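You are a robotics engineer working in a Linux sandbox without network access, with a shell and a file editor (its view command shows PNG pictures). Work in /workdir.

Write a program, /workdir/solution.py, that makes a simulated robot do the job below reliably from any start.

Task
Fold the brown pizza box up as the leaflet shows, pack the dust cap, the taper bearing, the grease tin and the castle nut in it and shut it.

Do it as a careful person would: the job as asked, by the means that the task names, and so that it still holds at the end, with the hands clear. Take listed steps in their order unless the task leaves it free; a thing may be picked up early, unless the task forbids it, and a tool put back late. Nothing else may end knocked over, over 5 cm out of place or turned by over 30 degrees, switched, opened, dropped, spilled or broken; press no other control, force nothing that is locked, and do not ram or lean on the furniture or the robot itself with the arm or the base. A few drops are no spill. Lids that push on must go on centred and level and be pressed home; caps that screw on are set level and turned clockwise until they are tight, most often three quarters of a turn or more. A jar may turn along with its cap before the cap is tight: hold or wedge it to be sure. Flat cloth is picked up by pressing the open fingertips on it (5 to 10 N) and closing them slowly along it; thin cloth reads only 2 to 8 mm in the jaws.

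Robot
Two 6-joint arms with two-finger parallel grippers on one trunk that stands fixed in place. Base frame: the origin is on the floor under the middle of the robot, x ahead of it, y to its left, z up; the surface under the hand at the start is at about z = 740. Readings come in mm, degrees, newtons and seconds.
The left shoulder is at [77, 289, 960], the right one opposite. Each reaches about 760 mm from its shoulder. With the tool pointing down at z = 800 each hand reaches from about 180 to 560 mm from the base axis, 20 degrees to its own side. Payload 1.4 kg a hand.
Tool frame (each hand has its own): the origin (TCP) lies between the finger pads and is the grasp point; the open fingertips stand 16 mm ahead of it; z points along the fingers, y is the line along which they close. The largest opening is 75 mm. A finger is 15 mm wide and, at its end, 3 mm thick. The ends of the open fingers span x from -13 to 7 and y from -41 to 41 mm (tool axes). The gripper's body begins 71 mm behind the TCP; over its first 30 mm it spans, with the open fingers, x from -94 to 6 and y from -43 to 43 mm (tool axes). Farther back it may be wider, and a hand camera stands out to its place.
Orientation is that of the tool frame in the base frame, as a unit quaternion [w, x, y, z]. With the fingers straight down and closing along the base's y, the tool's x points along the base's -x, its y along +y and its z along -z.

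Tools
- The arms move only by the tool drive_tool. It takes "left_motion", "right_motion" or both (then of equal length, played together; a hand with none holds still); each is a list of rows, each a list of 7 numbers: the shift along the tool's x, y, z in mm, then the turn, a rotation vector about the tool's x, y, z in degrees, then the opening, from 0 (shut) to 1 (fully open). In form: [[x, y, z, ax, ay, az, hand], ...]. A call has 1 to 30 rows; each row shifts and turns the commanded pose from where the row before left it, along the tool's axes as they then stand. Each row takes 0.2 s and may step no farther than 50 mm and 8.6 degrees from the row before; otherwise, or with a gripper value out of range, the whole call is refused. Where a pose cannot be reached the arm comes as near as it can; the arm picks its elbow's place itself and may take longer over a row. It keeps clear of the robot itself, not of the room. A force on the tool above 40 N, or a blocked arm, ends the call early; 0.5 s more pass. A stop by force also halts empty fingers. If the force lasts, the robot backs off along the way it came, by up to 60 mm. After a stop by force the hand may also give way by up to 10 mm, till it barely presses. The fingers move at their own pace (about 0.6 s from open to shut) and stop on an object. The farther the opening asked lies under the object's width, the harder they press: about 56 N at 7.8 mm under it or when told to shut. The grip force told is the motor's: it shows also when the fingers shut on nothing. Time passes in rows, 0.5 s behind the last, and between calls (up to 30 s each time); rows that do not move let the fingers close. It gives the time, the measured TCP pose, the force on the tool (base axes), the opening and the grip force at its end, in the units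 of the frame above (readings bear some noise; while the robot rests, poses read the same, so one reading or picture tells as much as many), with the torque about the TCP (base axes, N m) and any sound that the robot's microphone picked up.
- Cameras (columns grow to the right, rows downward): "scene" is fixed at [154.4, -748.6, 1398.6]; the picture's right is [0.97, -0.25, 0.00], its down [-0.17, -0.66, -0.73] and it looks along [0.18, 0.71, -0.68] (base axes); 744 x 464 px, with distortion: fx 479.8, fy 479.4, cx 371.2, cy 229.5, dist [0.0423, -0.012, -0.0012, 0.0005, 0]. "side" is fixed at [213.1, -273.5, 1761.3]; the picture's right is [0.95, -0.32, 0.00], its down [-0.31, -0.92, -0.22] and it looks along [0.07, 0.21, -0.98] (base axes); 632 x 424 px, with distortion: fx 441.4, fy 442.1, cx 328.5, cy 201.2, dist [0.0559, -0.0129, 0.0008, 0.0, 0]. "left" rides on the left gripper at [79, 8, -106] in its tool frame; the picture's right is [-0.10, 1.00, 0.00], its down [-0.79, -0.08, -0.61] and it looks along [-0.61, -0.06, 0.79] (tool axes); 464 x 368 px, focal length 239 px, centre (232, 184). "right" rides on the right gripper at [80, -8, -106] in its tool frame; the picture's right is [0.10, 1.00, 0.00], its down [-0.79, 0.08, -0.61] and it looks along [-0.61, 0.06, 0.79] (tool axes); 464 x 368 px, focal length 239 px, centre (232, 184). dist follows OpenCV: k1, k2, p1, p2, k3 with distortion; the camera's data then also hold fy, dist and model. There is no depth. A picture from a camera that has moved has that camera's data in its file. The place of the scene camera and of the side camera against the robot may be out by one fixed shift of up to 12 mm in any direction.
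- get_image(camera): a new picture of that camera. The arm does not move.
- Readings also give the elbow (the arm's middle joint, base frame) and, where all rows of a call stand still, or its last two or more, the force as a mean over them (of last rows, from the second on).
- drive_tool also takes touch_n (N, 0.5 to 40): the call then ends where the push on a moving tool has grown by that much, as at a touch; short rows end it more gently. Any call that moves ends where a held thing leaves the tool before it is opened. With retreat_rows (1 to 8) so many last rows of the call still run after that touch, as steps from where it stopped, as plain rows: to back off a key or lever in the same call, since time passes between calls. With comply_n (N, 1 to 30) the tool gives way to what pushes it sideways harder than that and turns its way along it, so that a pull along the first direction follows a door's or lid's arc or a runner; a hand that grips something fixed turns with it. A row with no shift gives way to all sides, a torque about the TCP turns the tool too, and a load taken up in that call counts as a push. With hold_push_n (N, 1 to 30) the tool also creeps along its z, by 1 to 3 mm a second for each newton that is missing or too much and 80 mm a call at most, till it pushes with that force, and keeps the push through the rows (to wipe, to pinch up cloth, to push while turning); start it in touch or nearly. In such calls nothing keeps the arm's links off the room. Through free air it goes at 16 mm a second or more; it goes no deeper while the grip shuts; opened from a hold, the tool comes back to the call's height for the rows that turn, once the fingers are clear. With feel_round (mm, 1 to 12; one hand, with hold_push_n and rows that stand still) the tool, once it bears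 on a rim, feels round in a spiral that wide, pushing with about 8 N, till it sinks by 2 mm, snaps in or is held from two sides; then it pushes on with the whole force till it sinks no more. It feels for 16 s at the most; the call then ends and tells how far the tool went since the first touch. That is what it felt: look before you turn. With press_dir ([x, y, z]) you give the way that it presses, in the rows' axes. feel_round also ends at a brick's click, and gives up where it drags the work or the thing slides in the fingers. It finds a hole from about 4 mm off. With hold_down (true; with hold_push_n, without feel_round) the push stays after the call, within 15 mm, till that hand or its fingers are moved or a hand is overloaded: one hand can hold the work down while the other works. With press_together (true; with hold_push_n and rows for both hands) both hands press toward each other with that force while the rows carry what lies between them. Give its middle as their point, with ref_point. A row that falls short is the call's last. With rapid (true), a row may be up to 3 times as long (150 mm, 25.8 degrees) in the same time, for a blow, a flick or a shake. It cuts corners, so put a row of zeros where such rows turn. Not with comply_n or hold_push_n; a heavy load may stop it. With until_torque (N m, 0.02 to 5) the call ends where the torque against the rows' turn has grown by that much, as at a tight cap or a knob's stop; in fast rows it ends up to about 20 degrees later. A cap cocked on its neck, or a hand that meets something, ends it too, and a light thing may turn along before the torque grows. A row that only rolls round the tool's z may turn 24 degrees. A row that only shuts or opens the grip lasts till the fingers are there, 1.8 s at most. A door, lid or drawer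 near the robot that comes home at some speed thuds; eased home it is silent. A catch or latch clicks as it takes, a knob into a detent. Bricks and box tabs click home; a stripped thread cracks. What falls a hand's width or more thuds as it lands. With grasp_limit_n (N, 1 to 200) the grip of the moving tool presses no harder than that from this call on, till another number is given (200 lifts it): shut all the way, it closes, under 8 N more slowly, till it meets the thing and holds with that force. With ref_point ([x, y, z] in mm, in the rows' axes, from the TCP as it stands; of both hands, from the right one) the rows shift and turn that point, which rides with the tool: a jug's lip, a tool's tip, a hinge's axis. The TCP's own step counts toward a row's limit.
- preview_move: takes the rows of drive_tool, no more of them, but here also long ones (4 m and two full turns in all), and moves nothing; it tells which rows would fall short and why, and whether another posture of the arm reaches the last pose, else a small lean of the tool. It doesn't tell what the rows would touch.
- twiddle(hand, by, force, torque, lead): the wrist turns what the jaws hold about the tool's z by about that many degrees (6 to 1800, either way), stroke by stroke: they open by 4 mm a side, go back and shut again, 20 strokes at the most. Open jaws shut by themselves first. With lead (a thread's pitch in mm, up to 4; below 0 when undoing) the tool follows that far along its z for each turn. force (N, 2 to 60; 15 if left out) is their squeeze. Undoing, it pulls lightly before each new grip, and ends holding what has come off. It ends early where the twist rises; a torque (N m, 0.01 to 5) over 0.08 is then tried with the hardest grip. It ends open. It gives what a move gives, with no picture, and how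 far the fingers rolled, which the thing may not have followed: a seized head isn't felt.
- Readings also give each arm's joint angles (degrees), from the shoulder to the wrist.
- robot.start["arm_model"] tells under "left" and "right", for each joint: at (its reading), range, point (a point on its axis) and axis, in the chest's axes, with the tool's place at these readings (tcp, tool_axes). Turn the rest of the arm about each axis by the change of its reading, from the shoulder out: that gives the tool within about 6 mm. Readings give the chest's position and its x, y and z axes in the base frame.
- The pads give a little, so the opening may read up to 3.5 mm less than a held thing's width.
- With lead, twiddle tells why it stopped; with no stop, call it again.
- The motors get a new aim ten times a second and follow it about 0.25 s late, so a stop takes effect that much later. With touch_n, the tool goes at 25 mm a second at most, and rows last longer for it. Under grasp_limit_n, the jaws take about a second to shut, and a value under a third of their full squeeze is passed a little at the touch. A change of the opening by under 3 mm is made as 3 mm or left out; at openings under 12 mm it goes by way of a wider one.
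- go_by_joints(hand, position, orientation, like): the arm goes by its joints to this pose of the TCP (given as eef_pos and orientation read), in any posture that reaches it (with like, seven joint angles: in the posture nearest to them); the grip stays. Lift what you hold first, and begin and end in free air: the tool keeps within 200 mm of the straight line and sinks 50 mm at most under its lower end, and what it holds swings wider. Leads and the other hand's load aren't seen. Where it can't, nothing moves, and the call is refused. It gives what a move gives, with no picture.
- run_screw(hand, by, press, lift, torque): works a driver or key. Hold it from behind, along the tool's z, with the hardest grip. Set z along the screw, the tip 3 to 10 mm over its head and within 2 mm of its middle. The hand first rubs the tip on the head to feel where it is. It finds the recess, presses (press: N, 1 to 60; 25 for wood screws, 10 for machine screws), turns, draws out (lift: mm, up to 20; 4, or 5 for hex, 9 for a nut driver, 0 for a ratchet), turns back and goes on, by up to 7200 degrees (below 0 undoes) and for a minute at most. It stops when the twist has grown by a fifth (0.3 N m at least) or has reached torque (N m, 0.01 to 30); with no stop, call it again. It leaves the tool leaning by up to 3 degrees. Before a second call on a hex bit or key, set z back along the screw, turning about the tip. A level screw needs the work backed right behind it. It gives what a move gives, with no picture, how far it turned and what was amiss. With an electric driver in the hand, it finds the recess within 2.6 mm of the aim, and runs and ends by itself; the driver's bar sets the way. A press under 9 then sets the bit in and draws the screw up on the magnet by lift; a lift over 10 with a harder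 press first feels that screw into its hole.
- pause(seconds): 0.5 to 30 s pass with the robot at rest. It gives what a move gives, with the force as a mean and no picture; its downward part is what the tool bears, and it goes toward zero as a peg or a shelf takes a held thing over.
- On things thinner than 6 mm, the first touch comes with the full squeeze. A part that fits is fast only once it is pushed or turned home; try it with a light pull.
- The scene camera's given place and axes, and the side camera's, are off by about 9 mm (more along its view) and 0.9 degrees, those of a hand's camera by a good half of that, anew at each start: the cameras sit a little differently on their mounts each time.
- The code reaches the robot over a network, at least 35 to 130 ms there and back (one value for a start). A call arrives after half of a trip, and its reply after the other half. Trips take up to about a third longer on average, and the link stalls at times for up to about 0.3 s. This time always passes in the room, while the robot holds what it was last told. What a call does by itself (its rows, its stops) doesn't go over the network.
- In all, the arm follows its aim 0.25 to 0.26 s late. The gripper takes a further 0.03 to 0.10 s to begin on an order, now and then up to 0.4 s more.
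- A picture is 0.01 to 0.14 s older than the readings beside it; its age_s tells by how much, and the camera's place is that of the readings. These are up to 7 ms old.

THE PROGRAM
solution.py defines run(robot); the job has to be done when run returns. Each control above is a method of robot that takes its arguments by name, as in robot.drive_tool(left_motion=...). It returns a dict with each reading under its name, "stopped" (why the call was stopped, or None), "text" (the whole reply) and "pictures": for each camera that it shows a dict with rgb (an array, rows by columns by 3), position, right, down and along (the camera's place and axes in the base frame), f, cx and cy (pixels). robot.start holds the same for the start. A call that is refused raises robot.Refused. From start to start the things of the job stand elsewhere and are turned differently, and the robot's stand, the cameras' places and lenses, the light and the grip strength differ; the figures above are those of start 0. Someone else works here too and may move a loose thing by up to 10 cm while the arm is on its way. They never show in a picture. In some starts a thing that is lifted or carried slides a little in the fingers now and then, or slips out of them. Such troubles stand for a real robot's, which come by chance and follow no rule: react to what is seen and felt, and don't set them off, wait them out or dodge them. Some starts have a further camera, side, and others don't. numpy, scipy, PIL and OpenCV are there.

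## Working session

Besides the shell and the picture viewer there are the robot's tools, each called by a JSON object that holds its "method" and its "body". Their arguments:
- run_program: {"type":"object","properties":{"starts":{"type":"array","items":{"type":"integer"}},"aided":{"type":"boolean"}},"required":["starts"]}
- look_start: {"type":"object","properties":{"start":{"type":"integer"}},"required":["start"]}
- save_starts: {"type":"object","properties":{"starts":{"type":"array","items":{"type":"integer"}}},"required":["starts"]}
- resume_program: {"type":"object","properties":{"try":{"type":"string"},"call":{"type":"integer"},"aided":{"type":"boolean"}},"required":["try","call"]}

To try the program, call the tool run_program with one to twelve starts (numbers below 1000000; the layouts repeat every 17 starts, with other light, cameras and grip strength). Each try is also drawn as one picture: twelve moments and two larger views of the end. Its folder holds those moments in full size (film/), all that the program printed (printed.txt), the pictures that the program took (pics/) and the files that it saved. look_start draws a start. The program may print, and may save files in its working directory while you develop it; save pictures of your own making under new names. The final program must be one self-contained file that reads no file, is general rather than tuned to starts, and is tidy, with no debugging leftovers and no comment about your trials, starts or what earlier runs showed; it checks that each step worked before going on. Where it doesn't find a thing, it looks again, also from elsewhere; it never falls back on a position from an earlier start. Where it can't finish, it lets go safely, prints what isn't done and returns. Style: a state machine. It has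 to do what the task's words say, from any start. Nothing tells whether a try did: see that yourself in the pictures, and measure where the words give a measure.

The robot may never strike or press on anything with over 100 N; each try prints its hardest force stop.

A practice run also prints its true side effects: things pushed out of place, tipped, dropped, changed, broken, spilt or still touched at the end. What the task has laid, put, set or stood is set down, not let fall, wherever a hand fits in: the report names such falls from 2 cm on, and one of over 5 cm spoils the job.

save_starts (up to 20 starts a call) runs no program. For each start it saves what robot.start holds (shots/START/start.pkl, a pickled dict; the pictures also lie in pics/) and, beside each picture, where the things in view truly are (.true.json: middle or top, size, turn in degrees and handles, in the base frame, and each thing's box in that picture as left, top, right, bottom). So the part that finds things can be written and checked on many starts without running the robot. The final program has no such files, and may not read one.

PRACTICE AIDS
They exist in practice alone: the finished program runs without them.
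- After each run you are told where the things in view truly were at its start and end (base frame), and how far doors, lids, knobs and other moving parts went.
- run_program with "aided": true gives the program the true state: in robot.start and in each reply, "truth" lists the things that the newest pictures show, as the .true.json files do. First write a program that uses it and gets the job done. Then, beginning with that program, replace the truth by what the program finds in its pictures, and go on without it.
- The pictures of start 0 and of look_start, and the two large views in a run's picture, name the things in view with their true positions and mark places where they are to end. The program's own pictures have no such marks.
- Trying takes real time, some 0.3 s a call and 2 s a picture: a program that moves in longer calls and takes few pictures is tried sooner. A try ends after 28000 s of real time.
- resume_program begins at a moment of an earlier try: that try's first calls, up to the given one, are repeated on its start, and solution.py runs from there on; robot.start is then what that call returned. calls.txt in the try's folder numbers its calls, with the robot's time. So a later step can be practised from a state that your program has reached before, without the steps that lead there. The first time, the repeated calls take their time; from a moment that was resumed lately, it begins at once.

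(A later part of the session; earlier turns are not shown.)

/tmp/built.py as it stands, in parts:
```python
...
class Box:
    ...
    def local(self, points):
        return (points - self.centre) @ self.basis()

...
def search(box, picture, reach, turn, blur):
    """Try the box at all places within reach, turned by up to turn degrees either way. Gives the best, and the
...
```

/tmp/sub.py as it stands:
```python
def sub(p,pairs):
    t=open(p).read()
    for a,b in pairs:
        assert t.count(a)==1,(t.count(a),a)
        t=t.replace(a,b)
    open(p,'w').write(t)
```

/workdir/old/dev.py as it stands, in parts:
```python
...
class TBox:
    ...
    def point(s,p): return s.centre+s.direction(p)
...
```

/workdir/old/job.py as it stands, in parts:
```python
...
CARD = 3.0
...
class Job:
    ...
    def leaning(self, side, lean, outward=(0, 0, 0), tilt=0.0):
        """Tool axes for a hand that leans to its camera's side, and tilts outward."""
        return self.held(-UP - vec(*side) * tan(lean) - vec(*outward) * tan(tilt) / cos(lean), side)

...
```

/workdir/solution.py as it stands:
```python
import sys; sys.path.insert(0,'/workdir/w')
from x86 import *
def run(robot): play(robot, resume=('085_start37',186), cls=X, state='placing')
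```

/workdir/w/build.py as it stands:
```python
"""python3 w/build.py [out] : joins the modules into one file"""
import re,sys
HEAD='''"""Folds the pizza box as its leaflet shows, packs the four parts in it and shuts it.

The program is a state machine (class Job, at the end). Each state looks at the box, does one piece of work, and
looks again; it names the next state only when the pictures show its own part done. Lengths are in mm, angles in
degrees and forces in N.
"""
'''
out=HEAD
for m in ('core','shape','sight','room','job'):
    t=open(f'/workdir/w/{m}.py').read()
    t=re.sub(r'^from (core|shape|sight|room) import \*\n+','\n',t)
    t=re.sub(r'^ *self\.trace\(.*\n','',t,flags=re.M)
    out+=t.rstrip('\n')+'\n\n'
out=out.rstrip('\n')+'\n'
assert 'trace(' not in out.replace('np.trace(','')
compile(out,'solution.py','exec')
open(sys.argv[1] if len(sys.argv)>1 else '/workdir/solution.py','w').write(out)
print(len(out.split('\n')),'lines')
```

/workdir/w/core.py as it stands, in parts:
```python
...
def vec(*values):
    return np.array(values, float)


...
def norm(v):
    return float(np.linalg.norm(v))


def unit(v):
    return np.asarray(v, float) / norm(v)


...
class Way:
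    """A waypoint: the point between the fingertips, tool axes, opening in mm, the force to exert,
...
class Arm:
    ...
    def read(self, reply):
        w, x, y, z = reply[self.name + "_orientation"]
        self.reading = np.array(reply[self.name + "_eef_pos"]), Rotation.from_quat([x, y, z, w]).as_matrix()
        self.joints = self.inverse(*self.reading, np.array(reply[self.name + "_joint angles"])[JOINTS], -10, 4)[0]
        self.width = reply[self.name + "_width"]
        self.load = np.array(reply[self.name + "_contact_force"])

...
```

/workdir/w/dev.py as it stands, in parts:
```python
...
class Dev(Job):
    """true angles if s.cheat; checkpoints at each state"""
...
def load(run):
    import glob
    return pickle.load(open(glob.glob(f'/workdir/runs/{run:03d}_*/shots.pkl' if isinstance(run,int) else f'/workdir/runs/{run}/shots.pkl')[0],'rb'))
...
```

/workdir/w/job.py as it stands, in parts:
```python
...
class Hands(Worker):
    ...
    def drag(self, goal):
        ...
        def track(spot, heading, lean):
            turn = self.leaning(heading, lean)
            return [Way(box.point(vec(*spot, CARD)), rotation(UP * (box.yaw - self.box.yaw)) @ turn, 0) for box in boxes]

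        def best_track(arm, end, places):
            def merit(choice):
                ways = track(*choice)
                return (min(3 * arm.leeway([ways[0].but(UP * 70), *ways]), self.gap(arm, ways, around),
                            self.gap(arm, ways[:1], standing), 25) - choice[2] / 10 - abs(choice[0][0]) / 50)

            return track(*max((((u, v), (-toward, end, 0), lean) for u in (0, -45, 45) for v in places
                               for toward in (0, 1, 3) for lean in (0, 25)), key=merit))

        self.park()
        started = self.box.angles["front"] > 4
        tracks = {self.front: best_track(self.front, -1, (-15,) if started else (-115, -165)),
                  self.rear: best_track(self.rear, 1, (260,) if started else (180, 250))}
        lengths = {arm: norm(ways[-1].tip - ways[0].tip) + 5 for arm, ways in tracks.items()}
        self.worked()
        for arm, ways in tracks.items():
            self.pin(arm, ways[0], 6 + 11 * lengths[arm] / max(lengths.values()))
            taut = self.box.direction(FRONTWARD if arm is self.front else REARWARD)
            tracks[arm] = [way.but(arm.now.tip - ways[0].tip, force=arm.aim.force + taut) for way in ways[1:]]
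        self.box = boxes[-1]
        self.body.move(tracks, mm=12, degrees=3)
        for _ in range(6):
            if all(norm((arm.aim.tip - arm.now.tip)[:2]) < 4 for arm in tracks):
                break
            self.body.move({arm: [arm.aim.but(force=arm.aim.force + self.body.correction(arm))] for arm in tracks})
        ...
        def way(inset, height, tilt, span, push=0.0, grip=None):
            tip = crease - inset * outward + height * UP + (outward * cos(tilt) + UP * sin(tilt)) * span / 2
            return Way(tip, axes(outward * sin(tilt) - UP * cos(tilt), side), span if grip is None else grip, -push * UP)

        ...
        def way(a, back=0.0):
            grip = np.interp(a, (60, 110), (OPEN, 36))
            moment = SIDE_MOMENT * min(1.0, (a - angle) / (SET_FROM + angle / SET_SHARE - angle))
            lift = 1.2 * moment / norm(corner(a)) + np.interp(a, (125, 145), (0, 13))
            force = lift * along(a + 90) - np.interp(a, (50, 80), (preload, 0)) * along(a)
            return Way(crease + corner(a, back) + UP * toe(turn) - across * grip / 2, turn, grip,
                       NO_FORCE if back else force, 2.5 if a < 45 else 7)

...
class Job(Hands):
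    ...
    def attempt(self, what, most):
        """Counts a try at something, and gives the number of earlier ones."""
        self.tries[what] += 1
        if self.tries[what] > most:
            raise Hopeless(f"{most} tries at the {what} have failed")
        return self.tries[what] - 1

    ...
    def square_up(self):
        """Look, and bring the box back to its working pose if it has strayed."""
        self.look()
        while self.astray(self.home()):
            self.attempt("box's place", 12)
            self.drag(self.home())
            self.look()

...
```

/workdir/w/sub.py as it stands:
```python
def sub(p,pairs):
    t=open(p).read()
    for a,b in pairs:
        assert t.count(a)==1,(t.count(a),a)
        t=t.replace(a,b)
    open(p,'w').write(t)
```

{"method": "resume_program", "body": {"try": "085_start37", "call": 186, "aided": true}}

```text
start 37: the program ran to its end; ended at 584 s after 174 calls; force stops 0; side effects: none; picture: runs/088_start37/film.png
truly, at the start (base frame, mm): brown pizza box middle [530.0, -97.0, 741.0], turned 21.0 degrees; dust cap middle [521.0, -421.0, 749.0], turned -79.0 degrees; brown pizza box inside top [530.0, -95.0, 743.0], turned 21.0 degrees; taper bearing middle [678.0, -329.0, 749.0], turned 164.0 degrees; grease tin middle [432.0, 371.0, 749.0], turned -6.0 degrees; castle nut middle [602.0, 299.0, 749.0], turned 162.0 degrees; brown pizza box left lid wing middle [356.0, 80.0, 741.0], turned to 0.0 degrees (shut 90.0, open 0.0); brown pizza box left side middle [428.0, -136.0, 741.0], turned to 0.0 degrees (shut 90.0, open 0.0); brown pizza box lid flap middle [412.0, 210.0, 741.0], turned to 0.0 degrees (shut 90.0, open 0.0); brown pizza box left front ear middle [470.0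, -243.0, 741.0], turned to -0.0 degrees (shut 90.0, open 0.0); brown pizza box lid middle [450.0, 113.0, 741.0], turned to 0.0 degrees (shut 90.0, open 0.0); brown pizza box left back ear middle [387.0, -30.0, 741.0], turned to 0.0 degrees (shut 90.0, open 0.0); brown pizza box front wall middle [572.0, -204.0, 741.0], turned to -0.0 degrees (shut 90.0, open 0.0); brown pizza box back wall middle [489.0, 10.0, 741.0], turned to -0.0 degrees (shut 90.0, open 0.0); brown pizza box wall top middle [582.0, -231.0, 741.0], turned to -0.0 degrees (shut 90.0, open 0.0); brown pizza box right lid wing middle [541.0, 151.0, 741.0], turned to 0.0 degrees (shut 90.0, open 0.0)
truly, at the end (base frame, mm): brown pizza box middle [451.0, -54.0, 742.0], turned 16.0 degrees; dust cap middle [521.0, -421.0, 749.0], turned -79.0 degrees; brown pizza box inside top [451.0, -52.0, 743.0], turned 16.0 degrees; taper bearing middle [377.0, -420.0, 749.0], turned 145.0 degrees; grease tin middle [374.0, 401.0, 750.0], turned 1.0 degrees; castle nut middle [465.0, 430.0, 749.0], turned 168.0 degrees; brown pizza box lid flap middle [362.0, 263.0, 742.0], turned to 0.0 degrees (shut 90.0, open 0.0); brown pizza box left front ear middle [377.0, -194.0, 742.0], turned to 0.0 degrees (shut 90.0, open 0.0); brown pizza box lid middle [390.0, 162.0, 741.0], turned to 0.0 degrees (shut 90.0, open 0.0); brown pizza box left lid wing middle [294.0, 138.0, 742.0], turned to 0.1 degrees (shut 90.0, open 0.0); brown pizza box inner wall middle [498.0, -219.0, 742.0], turned to 0.1 degrees (shut 90.0, open 0.0); brown pizza box right lid wing middle [485.0, 192.0, 742.0], turned to 0.1 degrees (shut 90.0, open 0.0); brown pizza box wall top middle [490.0, -192.0, 742.0], turned to -0.1 degrees (shut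 90.0, open 0.0); brown pizza box front wall middle [483.0, -164.0, 742.0], turned to -0.0 degrees (shut 90.0, open 0.0); brown pizza box left side middle [346.0, -84.0, 742.0], turned to 0.0 degrees (shut 90.0, open 0.0); brown pizza box back wall middle [420.0, 57.0, 741.0], turned to 0.0 degrees (shut 90.0, open 0.0)
truly, parts that move: brown pizza box left lid wing turns from 90 (shut) to 0 (open) degrees: 0 at the start, 0 to 0.1 on the way, 0.1 at the end; brown pizza box left side turns from 90 (shut) to 0 (open) degrees: 0 at the start, 0 to 0 on the way, 0 at the end; brown pizza box lid flap turns from 90 (shut) to 0 (open) degrees: 0 at the start, 0 to 0.1 on the way, 0 at the end; brown pizza box left front ear turns from 90 (shut) to 0 (open) degrees: -0 at the start, -0 to -0 on the way, 0 at the end; brown pizza box lid turns from 90 (shut) to 0 (open) degrees: 0 at the start, 0 to 0 on the way, 0 at the end; brown pizza box left back ear turns from 90 (shut) to 0 (open) degrees: 0 at the start, 0 to 0 on the way, -0 at the end; brown pizza box front wall turns from 90 (shut) to 0 (open) degrees: -0 at the start, -0 to -0 on the way, -0 at the end; brown pizza box back wall turns from 90 (shut) to 0 (open) degrees: -0 at the start, -0.1 to -0 on the way, 0 at the end

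#186 placing t386 vert -26/-34 F[ 5.  0. 19.] 37/44 F[-2. -1. 13.]
lean25 -24/-34 F[10. -0. 20.] 29/38 F[-6. -0. 13.]
leanx 0/-36 F[ 0. -0. 16.] 0/34 F[-8. -2. 28.]
vertx -30/-33 F[ 8. -1. 17.] 28/34 F[-8. -1. 14.]
open -27/-33 F[ 9.  1. 20.] 30/33 F[-10.  -2.  11.]
tilt+ -33/-40 F[ 3.  0. 18.] 28/36 F[-8. -1. 13.]
tilt- -25/-32 F[ 8.  3. 15.] 25/51 F[5. 4. 9.]
inner -28/-34 F[ 8.  0. 22.] 53/53 F[ 6.  3. 14.]

!The box is folded, packed and shut. 
end #360 t584 cpu2
```

```bash
cd /workdir; python3 - <<'EOF'
exec(open('/workdir/w/sub.py').read())
sub('/workdir/w/job.py',[
('''        lengths = {arm: norm(ways[-1].tip - ways[0].tip) + 5 for arm, ways in tracks.items()}''',
'''        lengths = {arm: norm(ways[-1].tip - ways[0].tip) for arm, ways in tracks.items()}'''),
('6 + 11 * lengths[arm] / max(lengths.values())','2 + 14 * lengths[arm] / max(lengths.values())'),
('''            turn = self.leaning(heading, lean)
            return [Way(box.point(vec(*spot, CARD))''','''            turn = self.leaning(unit(heading), lean)
            return [Way(box.point(vec(*spot, CARD))'''),
('for toward in (0, 1, 3) for lean in (0, 25)), key=merit))','for toward in (0, 1, 3) for lean in (0, 20, 33)), key=merit))'),
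('self.attempt("box\'s place", 12)','self.attempt("box\'s place", 20)'),
])
EOF
grep -n "leaning(" w/job.py; cat w/dry.py; cat > w/x86.py <<'EOF'
from dev import *
class X(Dev):
    def placing(s):
        s.square_up(); return 'done'
    def pin(s,arm,way,push):
        Dev.pin(s,arm,way,push); print(f'{arm.name[0]}{push:.0f}/{arm.load[2]:.0f}',s.box.local(way.tip)[:2].round(),round(np.degrees(np.arccos(-way.turn[2,2]))),end=' ')
EOF
```

```text
96:            turn = self.leaning(unit(heading), lean)
170:        turn = self.leaning(FRONTWARD, 39, (s, 0, 0), tilt)
189:        self.travel(arm, Way(self.at(100 * s, -40, 85), self.leaning(FRONTWARD, 39), OPEN))
190:        self.pin(self.rear, Way(self.at(-10 * s, 45, CARD), self.leaning(REARWARD, 39), 70), 24)
250:        hold = Way(self.at(-85.5 - 24 * cos(near), -50, 26), self.leaning(FRONTWARD, 43, NEARWARD, 90 - near), 30)
251:        self.pin(self.rear, Way(self.at(104, 30, CARD), self.leaning(REARWARD, 39), 0), 22)
301:        self.pin(self.body.other(arm), Way(self.at(0, -125 * end, CARD), self.leaning((0, -end, 0), 39), 70), 18)
349:        self.pin(self.front, Way(self.at(0, -124, CARD), self.leaning(FRONTWARD, 39), 0), 18)
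351:        self.heave(self.rear, Way(self.at(-83, 30, 29), self.leaning(REARWARD, 35), 36), self.at(0, -89, 1.5), FRONTWARD, 42, 1.0)
373:        self.pin(self.rear, Way(self.at(0, 35, CARD), self.leaning(REARWARD, 39), 30), 22)
"""kinematic dry run of the job: python3 w/dry.py START [START...]"""
import sys,pickle,os,inspect; sys.path.insert(0,'/workdir/w')
from dev import *
from ortho import truth
EDGE={3:325,1:285,11:270,12:265,13:255,14:250,4:245,2:150,8:150,9:150,10:150,16:160}
class Fake:
    Refused=RuntimeError
    def __init__(s,S):
        s.start=pickle.load(open(f'/workdir/shots/{S}/start.pkl','rb')); s.K={t['name'].replace('brown pizza box','').strip():t for t in truth(S).values()}; s.arms={h:Arm(s.start,h) for h in('left','right')}; s.t=0; s.n=0; s.pics=0
    def reply(s):
        r=dict(text='',stopped=None,truth=[],time=s.t)
        for h,a in s.arms.items():
            x,y,z,w=Rotation.from_matrix(a.command[1]).as_quat(); q=np.zeros(7); q[JOINTS]=a.aim_joints
            r.update({h+'_eef_pos':a.command[0],h+'_orientation':[w,x,y,z],h+'_joint angles':q,h+'_width':a.width,h+'_finger_force':0,h+'_contact_force':[0,0,0]})
        return r
    def drive_tool(s,**k):
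        for h,a in s.arms.items():
            for r in k.get(h+'_motion',[]):
                p,T=a.command; a.command=p+T@r[:3],T@rotation(r[3:6]); a.width=75*r[6]; a.aim_joints=a.inverse(*a.command,a.aim_joints)[0]
        s.t+=.6+.2*max(len(k.get(h+'_motion',[])) for h in s.arms); s.n+=1
        return s.reply()
    def pause(s,**k): s.t+=4; return s.reply()
import job; job.filled=lambda *a:1
class Dry(Job):
    def trace(s,*a): pass
    def expect(s,ok,why):
        if not any(w in why for w in('jaws','slipped','landed')): Job.expect(ok,why)
    def bear(s,a,w,p): s.go(a,w.but(force=-p*UP)); return 0
    def sides(s): return Job.sides(s) if not os.environ.get('Q') else 'done'
    def land(s,a,w,h): Job.land(s,a,w,h); return 0
    def picture(s,c): s.robot.pics+=1; return Picture(s.robot.start['pictures']['left'])
    def measure(s,p): s.measured=True; s.doubts={}; s.pictures=p
    def find_blank(s): s.park(); return true_box(s.robot.K,0)
    def calibrate(s,c,m):
        for a in s.body.arms:
            V=s.varied_views(a,c,m); len(V)<c and print('views',len(V)); [s.travel(a,w) for w in V]; s.park(a)
    def find_parts(s):
        s.survey(SURVEY); s.parts={n:vec(*s.robot.K[n]['centre'][:2],TABLE) for n in PARTS}; s.edge=EDGE.get(S,200); ys=np.arange(-220,220,12)
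        s.wall=wall_points(ys,ys*0+s.edge+400,.33,270); g=grid((90,-720),(900,720),12,TABLE); s.not_table=cKDTree(g[(g[...,0]<s.edge)|(np.abs(g[...,1])>650)])
    def sight_part(s,*a): return True
    def seat(s): Job.seat(s); s.body.clicks=2
    def let_go(s): raise SystemExit
    def put(s,a,w,c): a.width=50; Job.put(s,a,w,c)
def one():
    f=Fake(S); j=Dry(f); plan=j.body.plan; low={}
    def checked(paths,*a):
        who=[x.function for x in inspect.stack(0) if x.function not in('checked','move','go','travel','braced','ease_back','follow','twist')][0]
        ob=j.obstacles(box=False,but=None)
        for arm,p in paths.items():
            g=j.gap(arm,p,cKDTree(j.wall)) if len(paths)==1 else 99; l=arm.leeway(p)
            if (g<-5 or l<-3) and os.environ.get('V'): print(who,[x.function for x in inspect.stack(0)][3:8],g,l,arm.name,arm.aim.tip,p[-1].tip,arm.aim_joints,[round(j.gap(arm,[w],cKDTree(j.wall))) for w in p])
            if g<2: low[who+' gap']=min(low.get(who+' gap',99),round(g))
            if l<1.5: low[who+' lee']=min(low.get(who+' lee',99),round(l))
        return plan(paths,*a)
    j.body.plan=checked; take=j.body.take
    def exact(r):
        take(r)
        return r
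    mv=j.body.move
    def move(paths,*a,**k):
        mv(paths,*a,**k)
        for arm in paths: arm.joints=arm.aim_joints
    j.body.move=move; j.body.take=lambda r:j.body.__setattr__('reply',r) or [setattr(a,'width',50 if a.holds in PARTS else r[a.name+'_width']) for a in j.body.arms] and r
    t=time.time()
    try: j.run()
    except SystemExit: print([f.name for f in traceback.extract_tb(sys.exc_info()[1].__context__.__traceback__)][1:-1])
    print(S,'t',round(f.t),'calls',f.n,'pics',f.pics,'cpu',round(time.time()-t),low,[k for k in j.tries if k in PARTS],flush=True)
for S in map(int,sys.argv[1:]): one()
```

{"method": "resume_program", "body": {"try": "085_start37", "call": 186, "aided": true}}

```text
start 37: the program ran to its end; ended at 433 s after 23 calls; force stops 0; side effects: none; picture: runs/089_start37/film.png
truly, at the start (base frame, mm): brown pizza box middle [530.0, -97.0, 741.0], turned 21.0 degrees; dust cap middle [521.0, -421.0, 749.0], turned -79.0 degrees; brown pizza box inside top [530.0, -95.0, 743.0], turned 21.0 degrees; taper bearing middle [678.0, -329.0, 749.0], turned 164.0 degrees; grease tin middle [432.0, 371.0, 749.0], turned -6.0 degrees; castle nut middle [602.0, 299.0, 749.0], turned 162.0 degrees; brown pizza box left lid wing middle [356.0, 80.0, 741.0], turned to 0.0 degrees (shut 90.0, open 0.0); brown pizza box left side middle [428.0, -136.0, 741.0], turned to 0.0 degrees (shut 90.0, open 0.0); brown pizza box lid flap middle [412.0, 210.0, 741.0], turned to 0.0 degrees (shut 90.0, open 0.0); brown pizza box left front ear middle [470.0, -243.0, 741.0], turned to -0.0 degrees (shut 90.0, open 0.0); brown pizza box lid middle [450.0, 113.0, 741.0], turned to 0.0 degrees (shut 90.0, open 0.0); brown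 pizza box left back ear middle [387.0, -30.0, 741.0], turned to 0.0 degrees (shut 90.0, open 0.0); brown pizza box front wall middle [572.0, -204.0, 741.0], turned to -0.0 degrees (shut 90.0, open 0.0); brown pizza box back wall middle [489.0, 10.0, 741.0], turned to -0.0 degrees (shut 90.0, open 0.0); brown pizza box wall top middle [582.0, -231.0, 741.0], turned to -0.0 degrees (shut 90.0, open 0.0); brown pizza box right lid wing middle [541.0, 151.0, 741.0], turned to 0.0 degrees (shut 90.0, open 0.0)
truly, at the end (base frame, mm): brown pizza box middle [401.0, -62.0, 742.0], turned 4.0 degrees; dust cap middle [521.0, -421.0, 749.0], turned -79.0 degrees; brown pizza box inside top [401.0, -60.0, 743.0], turned 4.0 degrees; taper bearing middle [377.0, -420.0, 749.0], turned 145.0 degrees; grease tin middle [374.0, 401.0, 750.0], turned 1.0 degrees; castle nut middle [465.0, 430.0, 749.0], turned 168.0 degrees; brown pizza box lid flap middle [377.0, 266.0, 742.0], turned to 0.1 degrees (shut 90.0, open 0.0); brown pizza box inner wall middle [413.0, -234.0, 742.0], turned to -0.0 degrees (shut 90.0, open 0.0); brown pizza box left front ear middle [300.0, -184.0, 742.0], turned to 0.0 degrees (shut 90.0, open 0.0); brown pizza box wall top middle [411.0, -205.0, 742.0], turned to 0.1 degrees (shut 90.0, open 0.0); brown pizza box left lid wing middle [285.0, 158.0, 742.0], turned to 0.1 degrees (shut 90.0, open 0.0); brown pizza box lid middle [385.0, 162.0, 741.0], turned to 0.1 degrees (shut 90.0, open 0.0); brown pizza box front wall middle [409.0, -176.0, 741.0], turned to 0.0 degrees (shut 90.0, open 0.0); brown pizza box right lid wing middle [484.0, 172.0, 742.0], turned to 0.1 degrees (shut 90.0, open 0.0); brown pizza box left side middle [291.0, -70.0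, 742.0], turned to 0.0 degrees (shut 90.0, open 0.0); brown pizza box right front ear middle [518.0, -169.0, 742.0], turned to 0.0 degrees (shut 90.0, open 0.0)
truly, parts that move: brown pizza box left lid wing turns from 90 (shut) to 0 (open) degrees: 0 at the start, 0 to 0.1 on the way, 0.1 at the end; brown pizza box left side turns from 90 (shut) to 0 (open) degrees: 0 at the start, 0 to 0 on the way, 0 at the end; brown pizza box lid flap turns from 90 (shut) to 0 (open) degrees: 0 at the start, 0 to 0.1 on the way, 0.1 at the end; brown pizza box left front ear turns from 90 (shut) to 0 (open) degrees: -0 at the start, -0 to -0 on the way, 0 at the end; brown pizza box lid turns from 90 (shut) to 0 (open) degrees: 0 at the start, 0 to 0.1 on the way, 0.1 at the end; brown pizza box left back ear turns from 90 (shut) to 0 (open) degrees: 0 at the start, 0 to 0 on the way, 0 at the end; brown pizza box front wall turns from 90 (shut) to 0 (open) degrees: -0 at the start, -0 to -0 on the way, 0 at the end; brown pizza box back wall turns from 90 (shut) to 0 (open) degrees: -0 at the start, -0.1 to -0 on the way, -0.1 at the end

#186 placing t386 r16/15 [  -0. -115.] 0 l5/8 [ -0. 180.] 0 [209 389 -60 4 T0+6 I-0-6 nw0+14] 
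!The box is folded, packed and shut. 
end #209 t433 cpu2
```

```bash
cd /workdir; python3 w/build.py; export OMP_NUM_THREADS=1 OPENBLAS_NUM_THREADS=1; (Q=1 timeout 560 python3 w/dry.py 0 1 2 3 4 5 6 7 8 > /tmp/d1.txt 2>&1 & Q=1 timeout 560 python3 w/dry.py 9 10 11 12 13 14 15 16 > /tmp/d2.txt 2>&1; wait); cat /tmp/d1.txt /tmp/d2.txt | cut -c1-200
```

```text
2005 lines

!The box is folded, packed and shut. 0 t 293 calls 119 pics 21 cpu 8 {} ['taper bearing', 'grease tin', 'castle nut']

!The box is folded, packed and shut. 1 t 284 calls 119 pics 21 cpu 9 {} ['dust cap', 'taper bearing', 'castle nut']

!The box is folded, packed and shut. 2 t 282 calls 119 pics 21 cpu 8 {} ['dust cap', 'taper bearing', 'castle nut']

!The box is folded, packed and shut. 3 t 312 calls 133 pics 22 cpu 13 {} ['dust cap', 'taper bearing', 'grease tin', 'castle nut']

!The box is folded, packed and shut. 4 t 309 calls 132 pics 22 cpu 9 {} ['dust cap', 'taper bearing', 'grease tin', 'castle nut']

!The box is folded, packed and shut. 5 t 298 calls 119 pics 21 cpu 8 {} ['dust cap', 'taper bearing', 'castle nut']

!The box is folded, packed and shut. 6 t 275 calls 107 pics 20 cpu 9 {} ['taper bearing', 'grease tin']

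!The box is folded, packed and shut. 7 t 302 calls 132 pics 22 cpu 9 {} ['dust cap', 'taper bearing', 'grease tin', 'castle nut']

!The box is folded, packed and shut. 8 t 296 calls 119 pics 21 cpu 9 {} ['dust cap', 'taper bearing', 'castle nut']

!The box is folded, packed and shut. 9 t 293 calls 119 pics 21 cpu 8 {} ['dust cap', 'taper bearing', 'castle nut']

!The box is folded, packed and shut. 10 t 293 calls 121 pics 21 cpu 9 {} ['taper bearing', 'grease tin', 'castle nut']

!The box is folded, packed and shut. 11 t 312 calls 132 pics 22 cpu 11 {} ['dust cap', 'taper bearing', 'grease tin', 'castle nut']

!The box is folded, packed and shut. 12 t 294 calls 120 pics 21 cpu 9 {'park lee': 0} ['dust cap', 'taper bearing', 'castle nut']

!The box is folded, packed and shut. 13 t 281 calls 120 pics 21 cpu 10 {'park lee': 0, 'pick gap': 1} ['dust cap', 'grease tin', 'castle nut']

!The box is folded, packed and shut. 14 t 303 calls 133 pics 22 cpu 11 {} ['dust cap', 'taper bearing', 'grease tin', 'castle nut']

!The box is folded, packed and shut. 15 t 299 calls 121 pics 21 cpu 9 {} ['dust cap', 'taper bearing', 'grease tin']

!The box is folded, packed and shut. 16 t 257 calls 106 pics 20 cpu 7 {} ['taper bearing', 'castle nut']
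```

```bash
cd /workdir; sed -n 1,22p solution.py; python3 - <<'EOF'
import ast,re
src=open('/workdir/solution.py').read(); t=ast.parse(src)
names=set()
for n in ast.walk(t):
    if isinstance(n,(ast.FunctionDef,ast.ClassDef)): names.add(n.name)
for n in t.body:
    if isinstance(n,ast.Assign):
        for x in n.targets:
            for y in ast.walk(x):
                if isinstance(y,ast.Name): names.add(y.id)
print('unused',[n for n in names if len(re.findall(r'\b'+n+r'\b',src))<2])
print('long',[(i+1,len(l)) for i,l in enumerate(src.split('\n')) if len(l)>132])
print([l.strip() for l in src.split('\n') if re.search(r'print\(|trace|truth|open\(|pickle',l)])
EOF
sed -n 158,430p w/job.py
```

```text
"""Folds the pizza box as its leaflet shows, packs the four parts in it and shuts it.

The program is a state machine (class Job, at the end). Each state looks at the box, does one piece of work, and
looks again; it names the next state only when the pictures show its own part done. Lengths are in mm, angles in
degrees and forces in N.
"""
import re
from collections import Counter

import numpy as np
import cv2
from scipy import ndimage
from scipy.spatial import cKDTree
from scipy.spatial.transform import Rotation

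# ---------------------------------------------------------------- geometry

UP = np.array([0.0, 0.0, 1.0])
LEVEL = np.array([1.0, 1.0, 0.0])


def sin(degrees):
unused []
long [(614, 135), (1671, 140)]
['if np.trace(matrix) < 0:', 'return skew * np.degrees(np.arctan2(norm(skew), (np.trace(matrix) - 1) / 2)) / max(norm(skew), 1e-12)', 'print(f"{state}: {trouble}")', 'print("Not done: " + ", ".join(todo) + ".")', 'print("The box is folded, packed and shut.")', 'print(f"drawing back: {trouble}")']
                angle += 0.25
            path.append(way(inset, CARD, tilt, edge(angle, tilt, inset)[0], push + 4, 0))
        self.go(arm, *path)
        self.trace(arm, "rolled", inset_now())
        inset, wide = inset_now() + 2, min(OPEN, arm.width + 14)
        arm.aim = arm.aim.but(grip=wide)
        self.go(arm, *[way(inset, 4, tilt, wide)] * 3, way(inset, WALL * sin(angle) + 20, tilt / 2, wide), mm=20)

    def bend(self, name, peak, tilt=7):
        """Push the pad of the outer finger against a side's edge and carry the side over until it is bent to peak."""
        arm, s, angle = self.front, SIDES[name], self.box.angles[name]
        outward, crease = self.box.direction((s, 0, 0)), self.at(84 * s, -20, CARD / 2)
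        turn = self.leaning(FRONTWARD, 39, (s, 0, 0), tilt)
        across = turn[:, 1] * np.sign(turn[:, 1] @ outward)
        along = lambda a: outward * cos(a) + UP * sin(a)
        room = WALL * sin(angle) + CARD / 2
        first_depth, preload = min(12.0, room), np.interp(angle, (10, 25, 55), (10, 7, 0))

        def corner(a, back=0.0):
            """The lowest corner of the outer fingertip, from the crease."""
            face, depth = max(a, 90 - tilt), np.interp(a, (60, 95), (first_depth, 11))
            return WALL * along(a) - depth * along(face) + (CARD / 2 * sin(a) + back) * along(face - 90)

        def way(a, back=0.0):
            grip = np.interp(a, (60, 110), (OPEN, 36))
            moment = SIDE_MOMENT * min(1.0, (a - angle) / (SET_FROM + angle / SET_SHARE - angle))
            lift = 1.2 * moment / norm(corner(a)) + np.interp(a, (125, 145), (0, 13))
            force = lift * along(a + 90) - np.interp(a, (50, 80), (preload, 0)) * along(a)
            return Way(crease + corner(a, back) + UP * toe(turn) - across * grip / 2, turn, grip,
                       NO_FORCE if back else force, 2.5 if a < 45 else 7)

        self.travel(arm, Way(self.at(100 * s, -40, 85), self.leaning(FRONTWARD, 39), OPEN))
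        self.pin(self.rear, Way(self.at(-10 * s, 45, CARD), self.leaning(REARWARD, 39), 70), 24)
        self.travel(arm, way(angle, 6).but(UP * 5))
        self.worked({name: settled(peak), f"{name} front ear": -20, f"{name} back ear": -20})
        self.go(arm, way(angle, 6).but(pace=2))
        self.braced(arm, [way(angle).but(force=way(angle).force * share - 3 * UP * (room < 10)) for share in (0.3, 0.6, 1, 1)])
        offset = (arm.now.tip - self.drift() - way(angle).tip) * (preload > 3)
        reached = angle if offset @ outward < -22 else self.follow(arm, way, angle, peak, offset)
        self.dwell()
        self.trace(arm, 'peak', reached)
        rest = max(SET_SHARE * (reached - SET_FROM), angle)
        if reached < 60:
            self.ease_back(arm, [way(reached, 10).but(UP * 10)] * 2)
        else:
            self.ease_back(arm, [way(a) for a in np.linspace(reached, rest - 10, 6)[1:]] + [way(rest - 10, 6).but(UP * 3)])
        self.go(arm, arm.aim.but(self.box.direction((0, -50, 50))))
        self.unpin()

    def follow(self, arm, way, start, peak, offset):
        """Drive the fingertips along way(angle) until they are measured at peak; gives the angle reached."""
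        angles = np.arange(start - 10, peak + 20, 1.0)
        track = np.array([way(a).tip for a in angles])
        arm.aim, reached = arm.aim.but(offset * LEVEL), start
        for _ in range(26):
            at = arm.now.tip - self.drift() - offset * np.interp(reached, (60, 130), (1, 0.7))
            nearest = np.linalg.norm(track - at, axis=1).argmin()
            stray = at - track[nearest]
            if norm(stray) > 16:
                break
            reached = angles[nearest]
            if reached > peak - 2.5:
                break
            step = min(peak - reached, np.interp(reached, (10, 60, 115, 135), (7, 15, 15, 5)))
            shift = arm.aim.tip - self.drift() - track[nearest] - limited(0.5 * stray, 3) * (reached > 60)
            self.braced(arm, [way(a).but(limited(shift, 25), pace=way(a).pace) for a in (reached + step / 2, reached + step)])
        return reached

    def heave(self, arm, hold, pivot, outward, peak, share):
        """Take a standing wall by its faces and tip the blank up about the crease of the pinned flap."""
        self.travel(arm, hold, clear=80)
        self.go(arm, *[hold.but(grip=0)] * 3, grasp_limit_n=25)
        self.expect(arm.width > 0.8, "the side is not in the jaws")
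        hold, axis = arm.now.but(grip=0), np.cross(UP, self.box.direction(outward))

        def way(a):
            tip = pivot + rotation(axis * a) @ (hold.tip - pivot)
            return Way(tip, rotation(axis * a * share) @ hold.turn, 0, 2 * sin(2 * a) * UP)

        while peak > 20 and not arm.reaches(way(peak)):
            peak -= 2
        self.go(arm, *[way(a) for a in np.linspace(0, peak, 13)[1:]])
        self.trace(arm, "heave", peak)
        rest = settled(peak) + 3
        self.go(arm, *[way(a) for a in np.linspace(peak, rest, 7)[1:]])
        self.unpin(45)
        self.go(arm, *[way(a) for a in np.linspace(rest, 0, 7)[1:]])
        free = way(0).but(grip=30)
        self.go(arm, free, free, free.but(UP * 45))

    def start_far_side(self):
        near = self.box.angles["near"]
        hold = Way(self.at(-85.5 - 24 * cos(near), -50, 26), self.leaning(FRONTWARD, 43, NEARWARD, 90 - near), 30)
        self.pin(self.rear, Way(self.at(104, 30, CARD), self.leaning(REARWARD, 39), 0), 22)
        self.worked({"far": 20})
        self.heave(self.front, hold, self.at(85.5, 0, 1.5), (1, 0, 0), 46, 0.75)

    # ---- ears, wings and flap
    def twist(self, arm, frame, holds, start, peak, squeeze=30, run_up=36, clear=70):
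        """Take a flap by its faces, turn it from start to peak, and leave it at its rest.

        frame(angle, phase) gives a point on the crease, the crease's direction and the flap's. Each of the holds to
        choose from is: a distance along the crease, one along the flap, the fingers' lean, and the camera's side."""
        obstacles = self.obstacles(box=False)

        def way(a, hold, phase="held", grip=0.0):
            (point, crease, along), (shift, radius, lean, facing) = frame(a, phase), hold
            turn = axes(-crease * cos(lean) - along * sin(lean), facing * (along * cos(lean) - crease * sin(lean)))
            return Way(point + shift * crease + radius * along, turn, grip)

        def back(way):
            return way.but(-run_up * way.turn[:, 2])

        def merit(choice):
            hold, lead = choice
            ways = [way(a, hold) for a in np.linspace(start + lead, peak, 6)]
            margin = min(arm.leeway([back(ways[0])] + ways), self.gap(arm, ways, obstacles), 12)
            return margin - holds.index(hold) / 3 - lead / 10, margin

        hold, lead = choice = max(((hold, lead) for hold in holds for lead in (0, 12, 24)), key=merit)
        if merit(choice)[1] < 1:
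            self.expect(peak - start > 110, f"the {arm.name} hand cannot turn that flap")
            half = start + 85
            self.twist(arm, frame, holds, start, half, squeeze, run_up, clear)
            return self.twist(arm, frame, holds, settled(half), peak, squeeze, run_up, clear)
        first = way(start + lead, hold, "free", 44).but(tip=way(start, hold, "free").tip)
        self.travel(arm, back(first), clear)
        self.go(arm, first, mm=12)
        self.go(arm, first.but(grip=12), *[way(start + lead, hold)] * 4, grasp_limit_n=squeeze)
        self.trace(arm, f"grip{choice}", merit(choice)[1])
        self.expect(0.8 < arm.width < 6, "the flap is not in the jaws")
        self.go(arm, *[way(a, hold) for a in np.linspace(start + lead, peak, 19)[1:]])
        self.dwell()
        self.trace(arm, "peak", 0)
        self.expect(arm.width > 0.8, "the flap has slipped from the jaws")
        rest = settled(peak) + 2
        free = way(rest, hold, "bent", grip=20)
        self.go(arm, *[way(a, hold, "bent") for a in np.linspace(peak, rest, 9)[1:]], free, free, back(free))

    def turn_ears(self, end, names, peak):
        """Turn the named ears at one end (-1 is the front) while the other hand holds the other end down."""
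        arm = self.front if end < 0 else self.rear
        holds = [(30, 34 + 4 * facing, lean, facing) for lean in (0, 12, -12, 24, -24) for facing in (1, -1)]
        self.pin(self.body.other(arm), Way(self.at(0, -125 * end, CARD), self.leaning((0, -end, 0), 39), 70), 18)
        for name in names:
            side, start = name.split()[0], self.box.angles[name]

            def frame(a, phase, s=SIDES[side], wall=self.box.angles[side]):
                tilt, u = (wall, 84) if phase == "free" else (90, 83)
                up, inward = vec(s * cos(tilt), 0, sin(tilt)), vec(-s * sin(tilt), 0, cos(tilt))
                return (self.at(s * u, 86 * end, 1.5), self.box.direction(up),
                        self.box.direction(vec(0, end, 0) * cos(a) + inward * sin(a)))

            self.worked({name: start})
            self.twist(arm, frame, holds, start, peak)
            self.worked({name: settled(peak), side: 90})
        self.unpin()

    def turn_wing(self, side, peak):
        """With the box held."""
        s, name, back, lid = SIDES[side], f"{side} wing", self.box.angles["back"], self.box.angles["lid"]
        start = self.box.angles[name]

        def frame(a, phase):
            up, inward = vec(0, *slope(back + lid)), vec(0, *slope(back + lid + 90))
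            return (self.at(79.5 * s, *hinge_of_lid(back)), self.box.direction(up),
                    self.box.direction(vec(s, 0, 0) * cos(a) + inward * sin(a)))

        self.worked({name: start, "back": back, "lid": lid})
        self.twist(self.rear, frame, [(129, 31, 16, -1), (130, 32, 8, -1), (127, 30, 26, -1), (126, 30, 32, 1)], start, peak,
                   45, 44, 22 + WALL * sin(back) + 212 * sin(back + lid))
        self.worked({name: settled(peak)})

    def turn_flap(self, peak):
        """With the box held. The lid is lowered meanwhile, so that the hand can turn far enough."""
        back, lid, start = (self.box.angles[name] for name in ("back", "lid", "flap"))
        low = {"back": min(back, 10), "lid": min(lid, 12)}

        def frame(a, phase):
            share = 1 if phase == "bent" else np.interp(a, (start + 10, peak), (0, 1))
            wall, whole = back + share * (low["back"] - back), back + lid + share * (sum(low.values()) - back - lid)
            return (self.at(0, *hinge_of_lid(wall) + 168 * slope(whole)), self.box.direction(NEARWARD),
                    self.box.direction((0, *slope(whole + a))))

        self.worked({"flap": start, "back": back, "lid": lid})
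        self.twist(self.rear, frame, [(-10, 20, lean, -1) for lean in (70, 60, 80, 50)], start, peak, 45, 48,
                   22 + WALL * sin(back) + 212 * sin(back + lid))
        self.worked({"flap": settled(peak), **low})

    # ---- the front
    def start_front(self):
        self.pin(self.front, Way(self.at(0, -124, CARD), self.leaning(FRONTWARD, 39), 0), 18)
        self.worked({"front": 16, "top": 0, "inner": 0})
        self.heave(self.rear, Way(self.at(-83, 30, 29), self.leaning(REARWARD, 35), 36), self.at(0, -89, 1.5), FRONTWARD, 42, 1.0)

    def roll_over(self):
        """Plough the front flaps up, then curl them over the ears between two fingertips and pinch them home."""
        arm, angles = self.front, self.box.angles
        wall, curl = angles["front"], angles["top"] + angles["inner"]
        heading = lambda a: vec(-cos(a), sin(a))

        def way(wall, curl, force=(0, 0)):
            face = wall + curl
            corner = vec(-89, 1.5) + WALL * heading(wall) + 7 * heading(wall + min(0.85 * curl, 100))
            inner = (corner + np.interp(face, (190, 235), (29, 39)) * heading(face)
                     + np.interp(face, (60, 170), (4, 1.5)) * heading(face - 90))
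            span = inner - (vec(-89, 1.5) + 38 * heading(wall) + 1.5 * heading(wall - 90))
            tilt = np.clip(np.degrees(np.arctan2(span[1], span[0])), 0, np.interp(face, (30, 90), (45, 50)))
            across = slope(tilt)
            if face < 50:
                inner = corner + 49 * heading(face) + 20 * slope(tilt - 90) - 5 * across
            grip = span @ across if face > 150 else np.interp(face, (60, 120), (0, 45))
            return Way(self.at(-8, *(inner - across * grip / 2)), self.held((0, *slope(tilt - 90)), NEARWARD), grip,
                       self.box.direction((0, *force)), 6)

        self.pin(self.rear, Way(self.at(0, 35, CARD), self.leaning(REARWARD, 39), 30), 22)
        behind = heading(wall + curl - 90) * 14 if wall + curl > 50 else (-32, 0)
        self.travel(arm, way(wall - 3, curl).but(self.box.direction((0, *behind))))
        self.worked({"front": 90, "top": 90, "inner": 90})
        stages = [[(12, 0), (25, 3, (1, 1)), (40, 10, (1, 1))], [(55, 22, (2, 1)), (70, 40, (3, 0))], [(85, 66, (3, -1))],
                  [(90, 90, (3, -2))], [(90, 115, (3, -2))], [(90, 135, (2, -2))], [(90, 155, (2, -1))]]
        for stage in stages:
            steps = [way(step[0], max(curl, step[1]), *step[2:]) for step in stage if step[0] > min(wall - 6, 89)]
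            if steps:
                self.braced(arm, steps)
                self.trace(arm, f"{(arm.now.tip - arm.aim.tip).round()}", 0)
        level = arm.now.tip * UP
        self.go(arm, *[way(90, a, (1, 2)).but(tip=way(90, a).tip * LEVEL + level, grip=0)
                       for a in (160, 170, 180, 180, 180, 180)], grasp_limit_n=40)
        self.trace(arm, "pinch", 0)
        self.rock()
        self.unpin()
        self.park(self.rear)

    def rock(self):
        """With the front wall pinched, tilt the jaws to and fro: that first frees the tabs where they jam on the
        floor, and once the wall is pinched flat, the inner jaw drags them down into their slots."""
        def way(tilt, grip=0.0, push=8.0):
            down, across = slope(-90 - tilt), slope(-tilt)
            tip = vec(-90.5, 52) + 36 * down + (5 + 18 * sin(tilt)) * across
            return Way(self.at(-8, *tip), self.held((0, *down), NEARWARD), grip, -push * UP)

        arm = self.front
        for more in (True, True, True, False):
            flat = arm.width < 12
            self.trace(arm, "rock", 0)
            self.go(arm, *[way(tilt) for tilt in (0, 6, 12, 18, 24, 24, 24)], degrees=2)
            if flat or self.body.clicks >= 2 or not more:
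                break
            self.go(arm, *[way(tilt, push=3) for tilt in (16, 8, 0, -6, -12, -12, 0, 0)], degrees=3)
        free = way(24, 44, 0)
        self.go(arm, free, free, free.but(UP * 50), way(0, 44, 0).but(self.box.direction((0, -25, 60))))

    def pinch_front(self):
        way = self.box_grip(self.box)
        self.travel(self.front, way.but(grip=44), clear=80)
        self.go(self.front, *[way] * 4, grasp_limit_n=40)
        self.expect(5 < self.front.width < 24, "the front wall is not in the jaws")

    def seat(self):
        """Press on the wall top until its tabs click into the floor."""
        way = Way(self.at(0, -80, 56), self.held(-UP, FRONTWARD), 60)
        self.travel(self.front, way.but(UP * 4))
        self.go(self.front, *[way.but(force=-push * UP) for push in (5, 10, 15, 20, 24, 28, 28, 28)])
        self.trace(self.front, "seat", 0)
        self.go(self.front, way, way.but(UP * 25))

    # ---- the back wall and the lid
    def box_grip(self, box):
        return Way(box.point(vec(-8, -85.7, 22)), axes(-UP, box.direction(NEARWARD)), 0)

    def take_box(self):
        """Take the folded front wall by its faces, and keep hold of it."""
```

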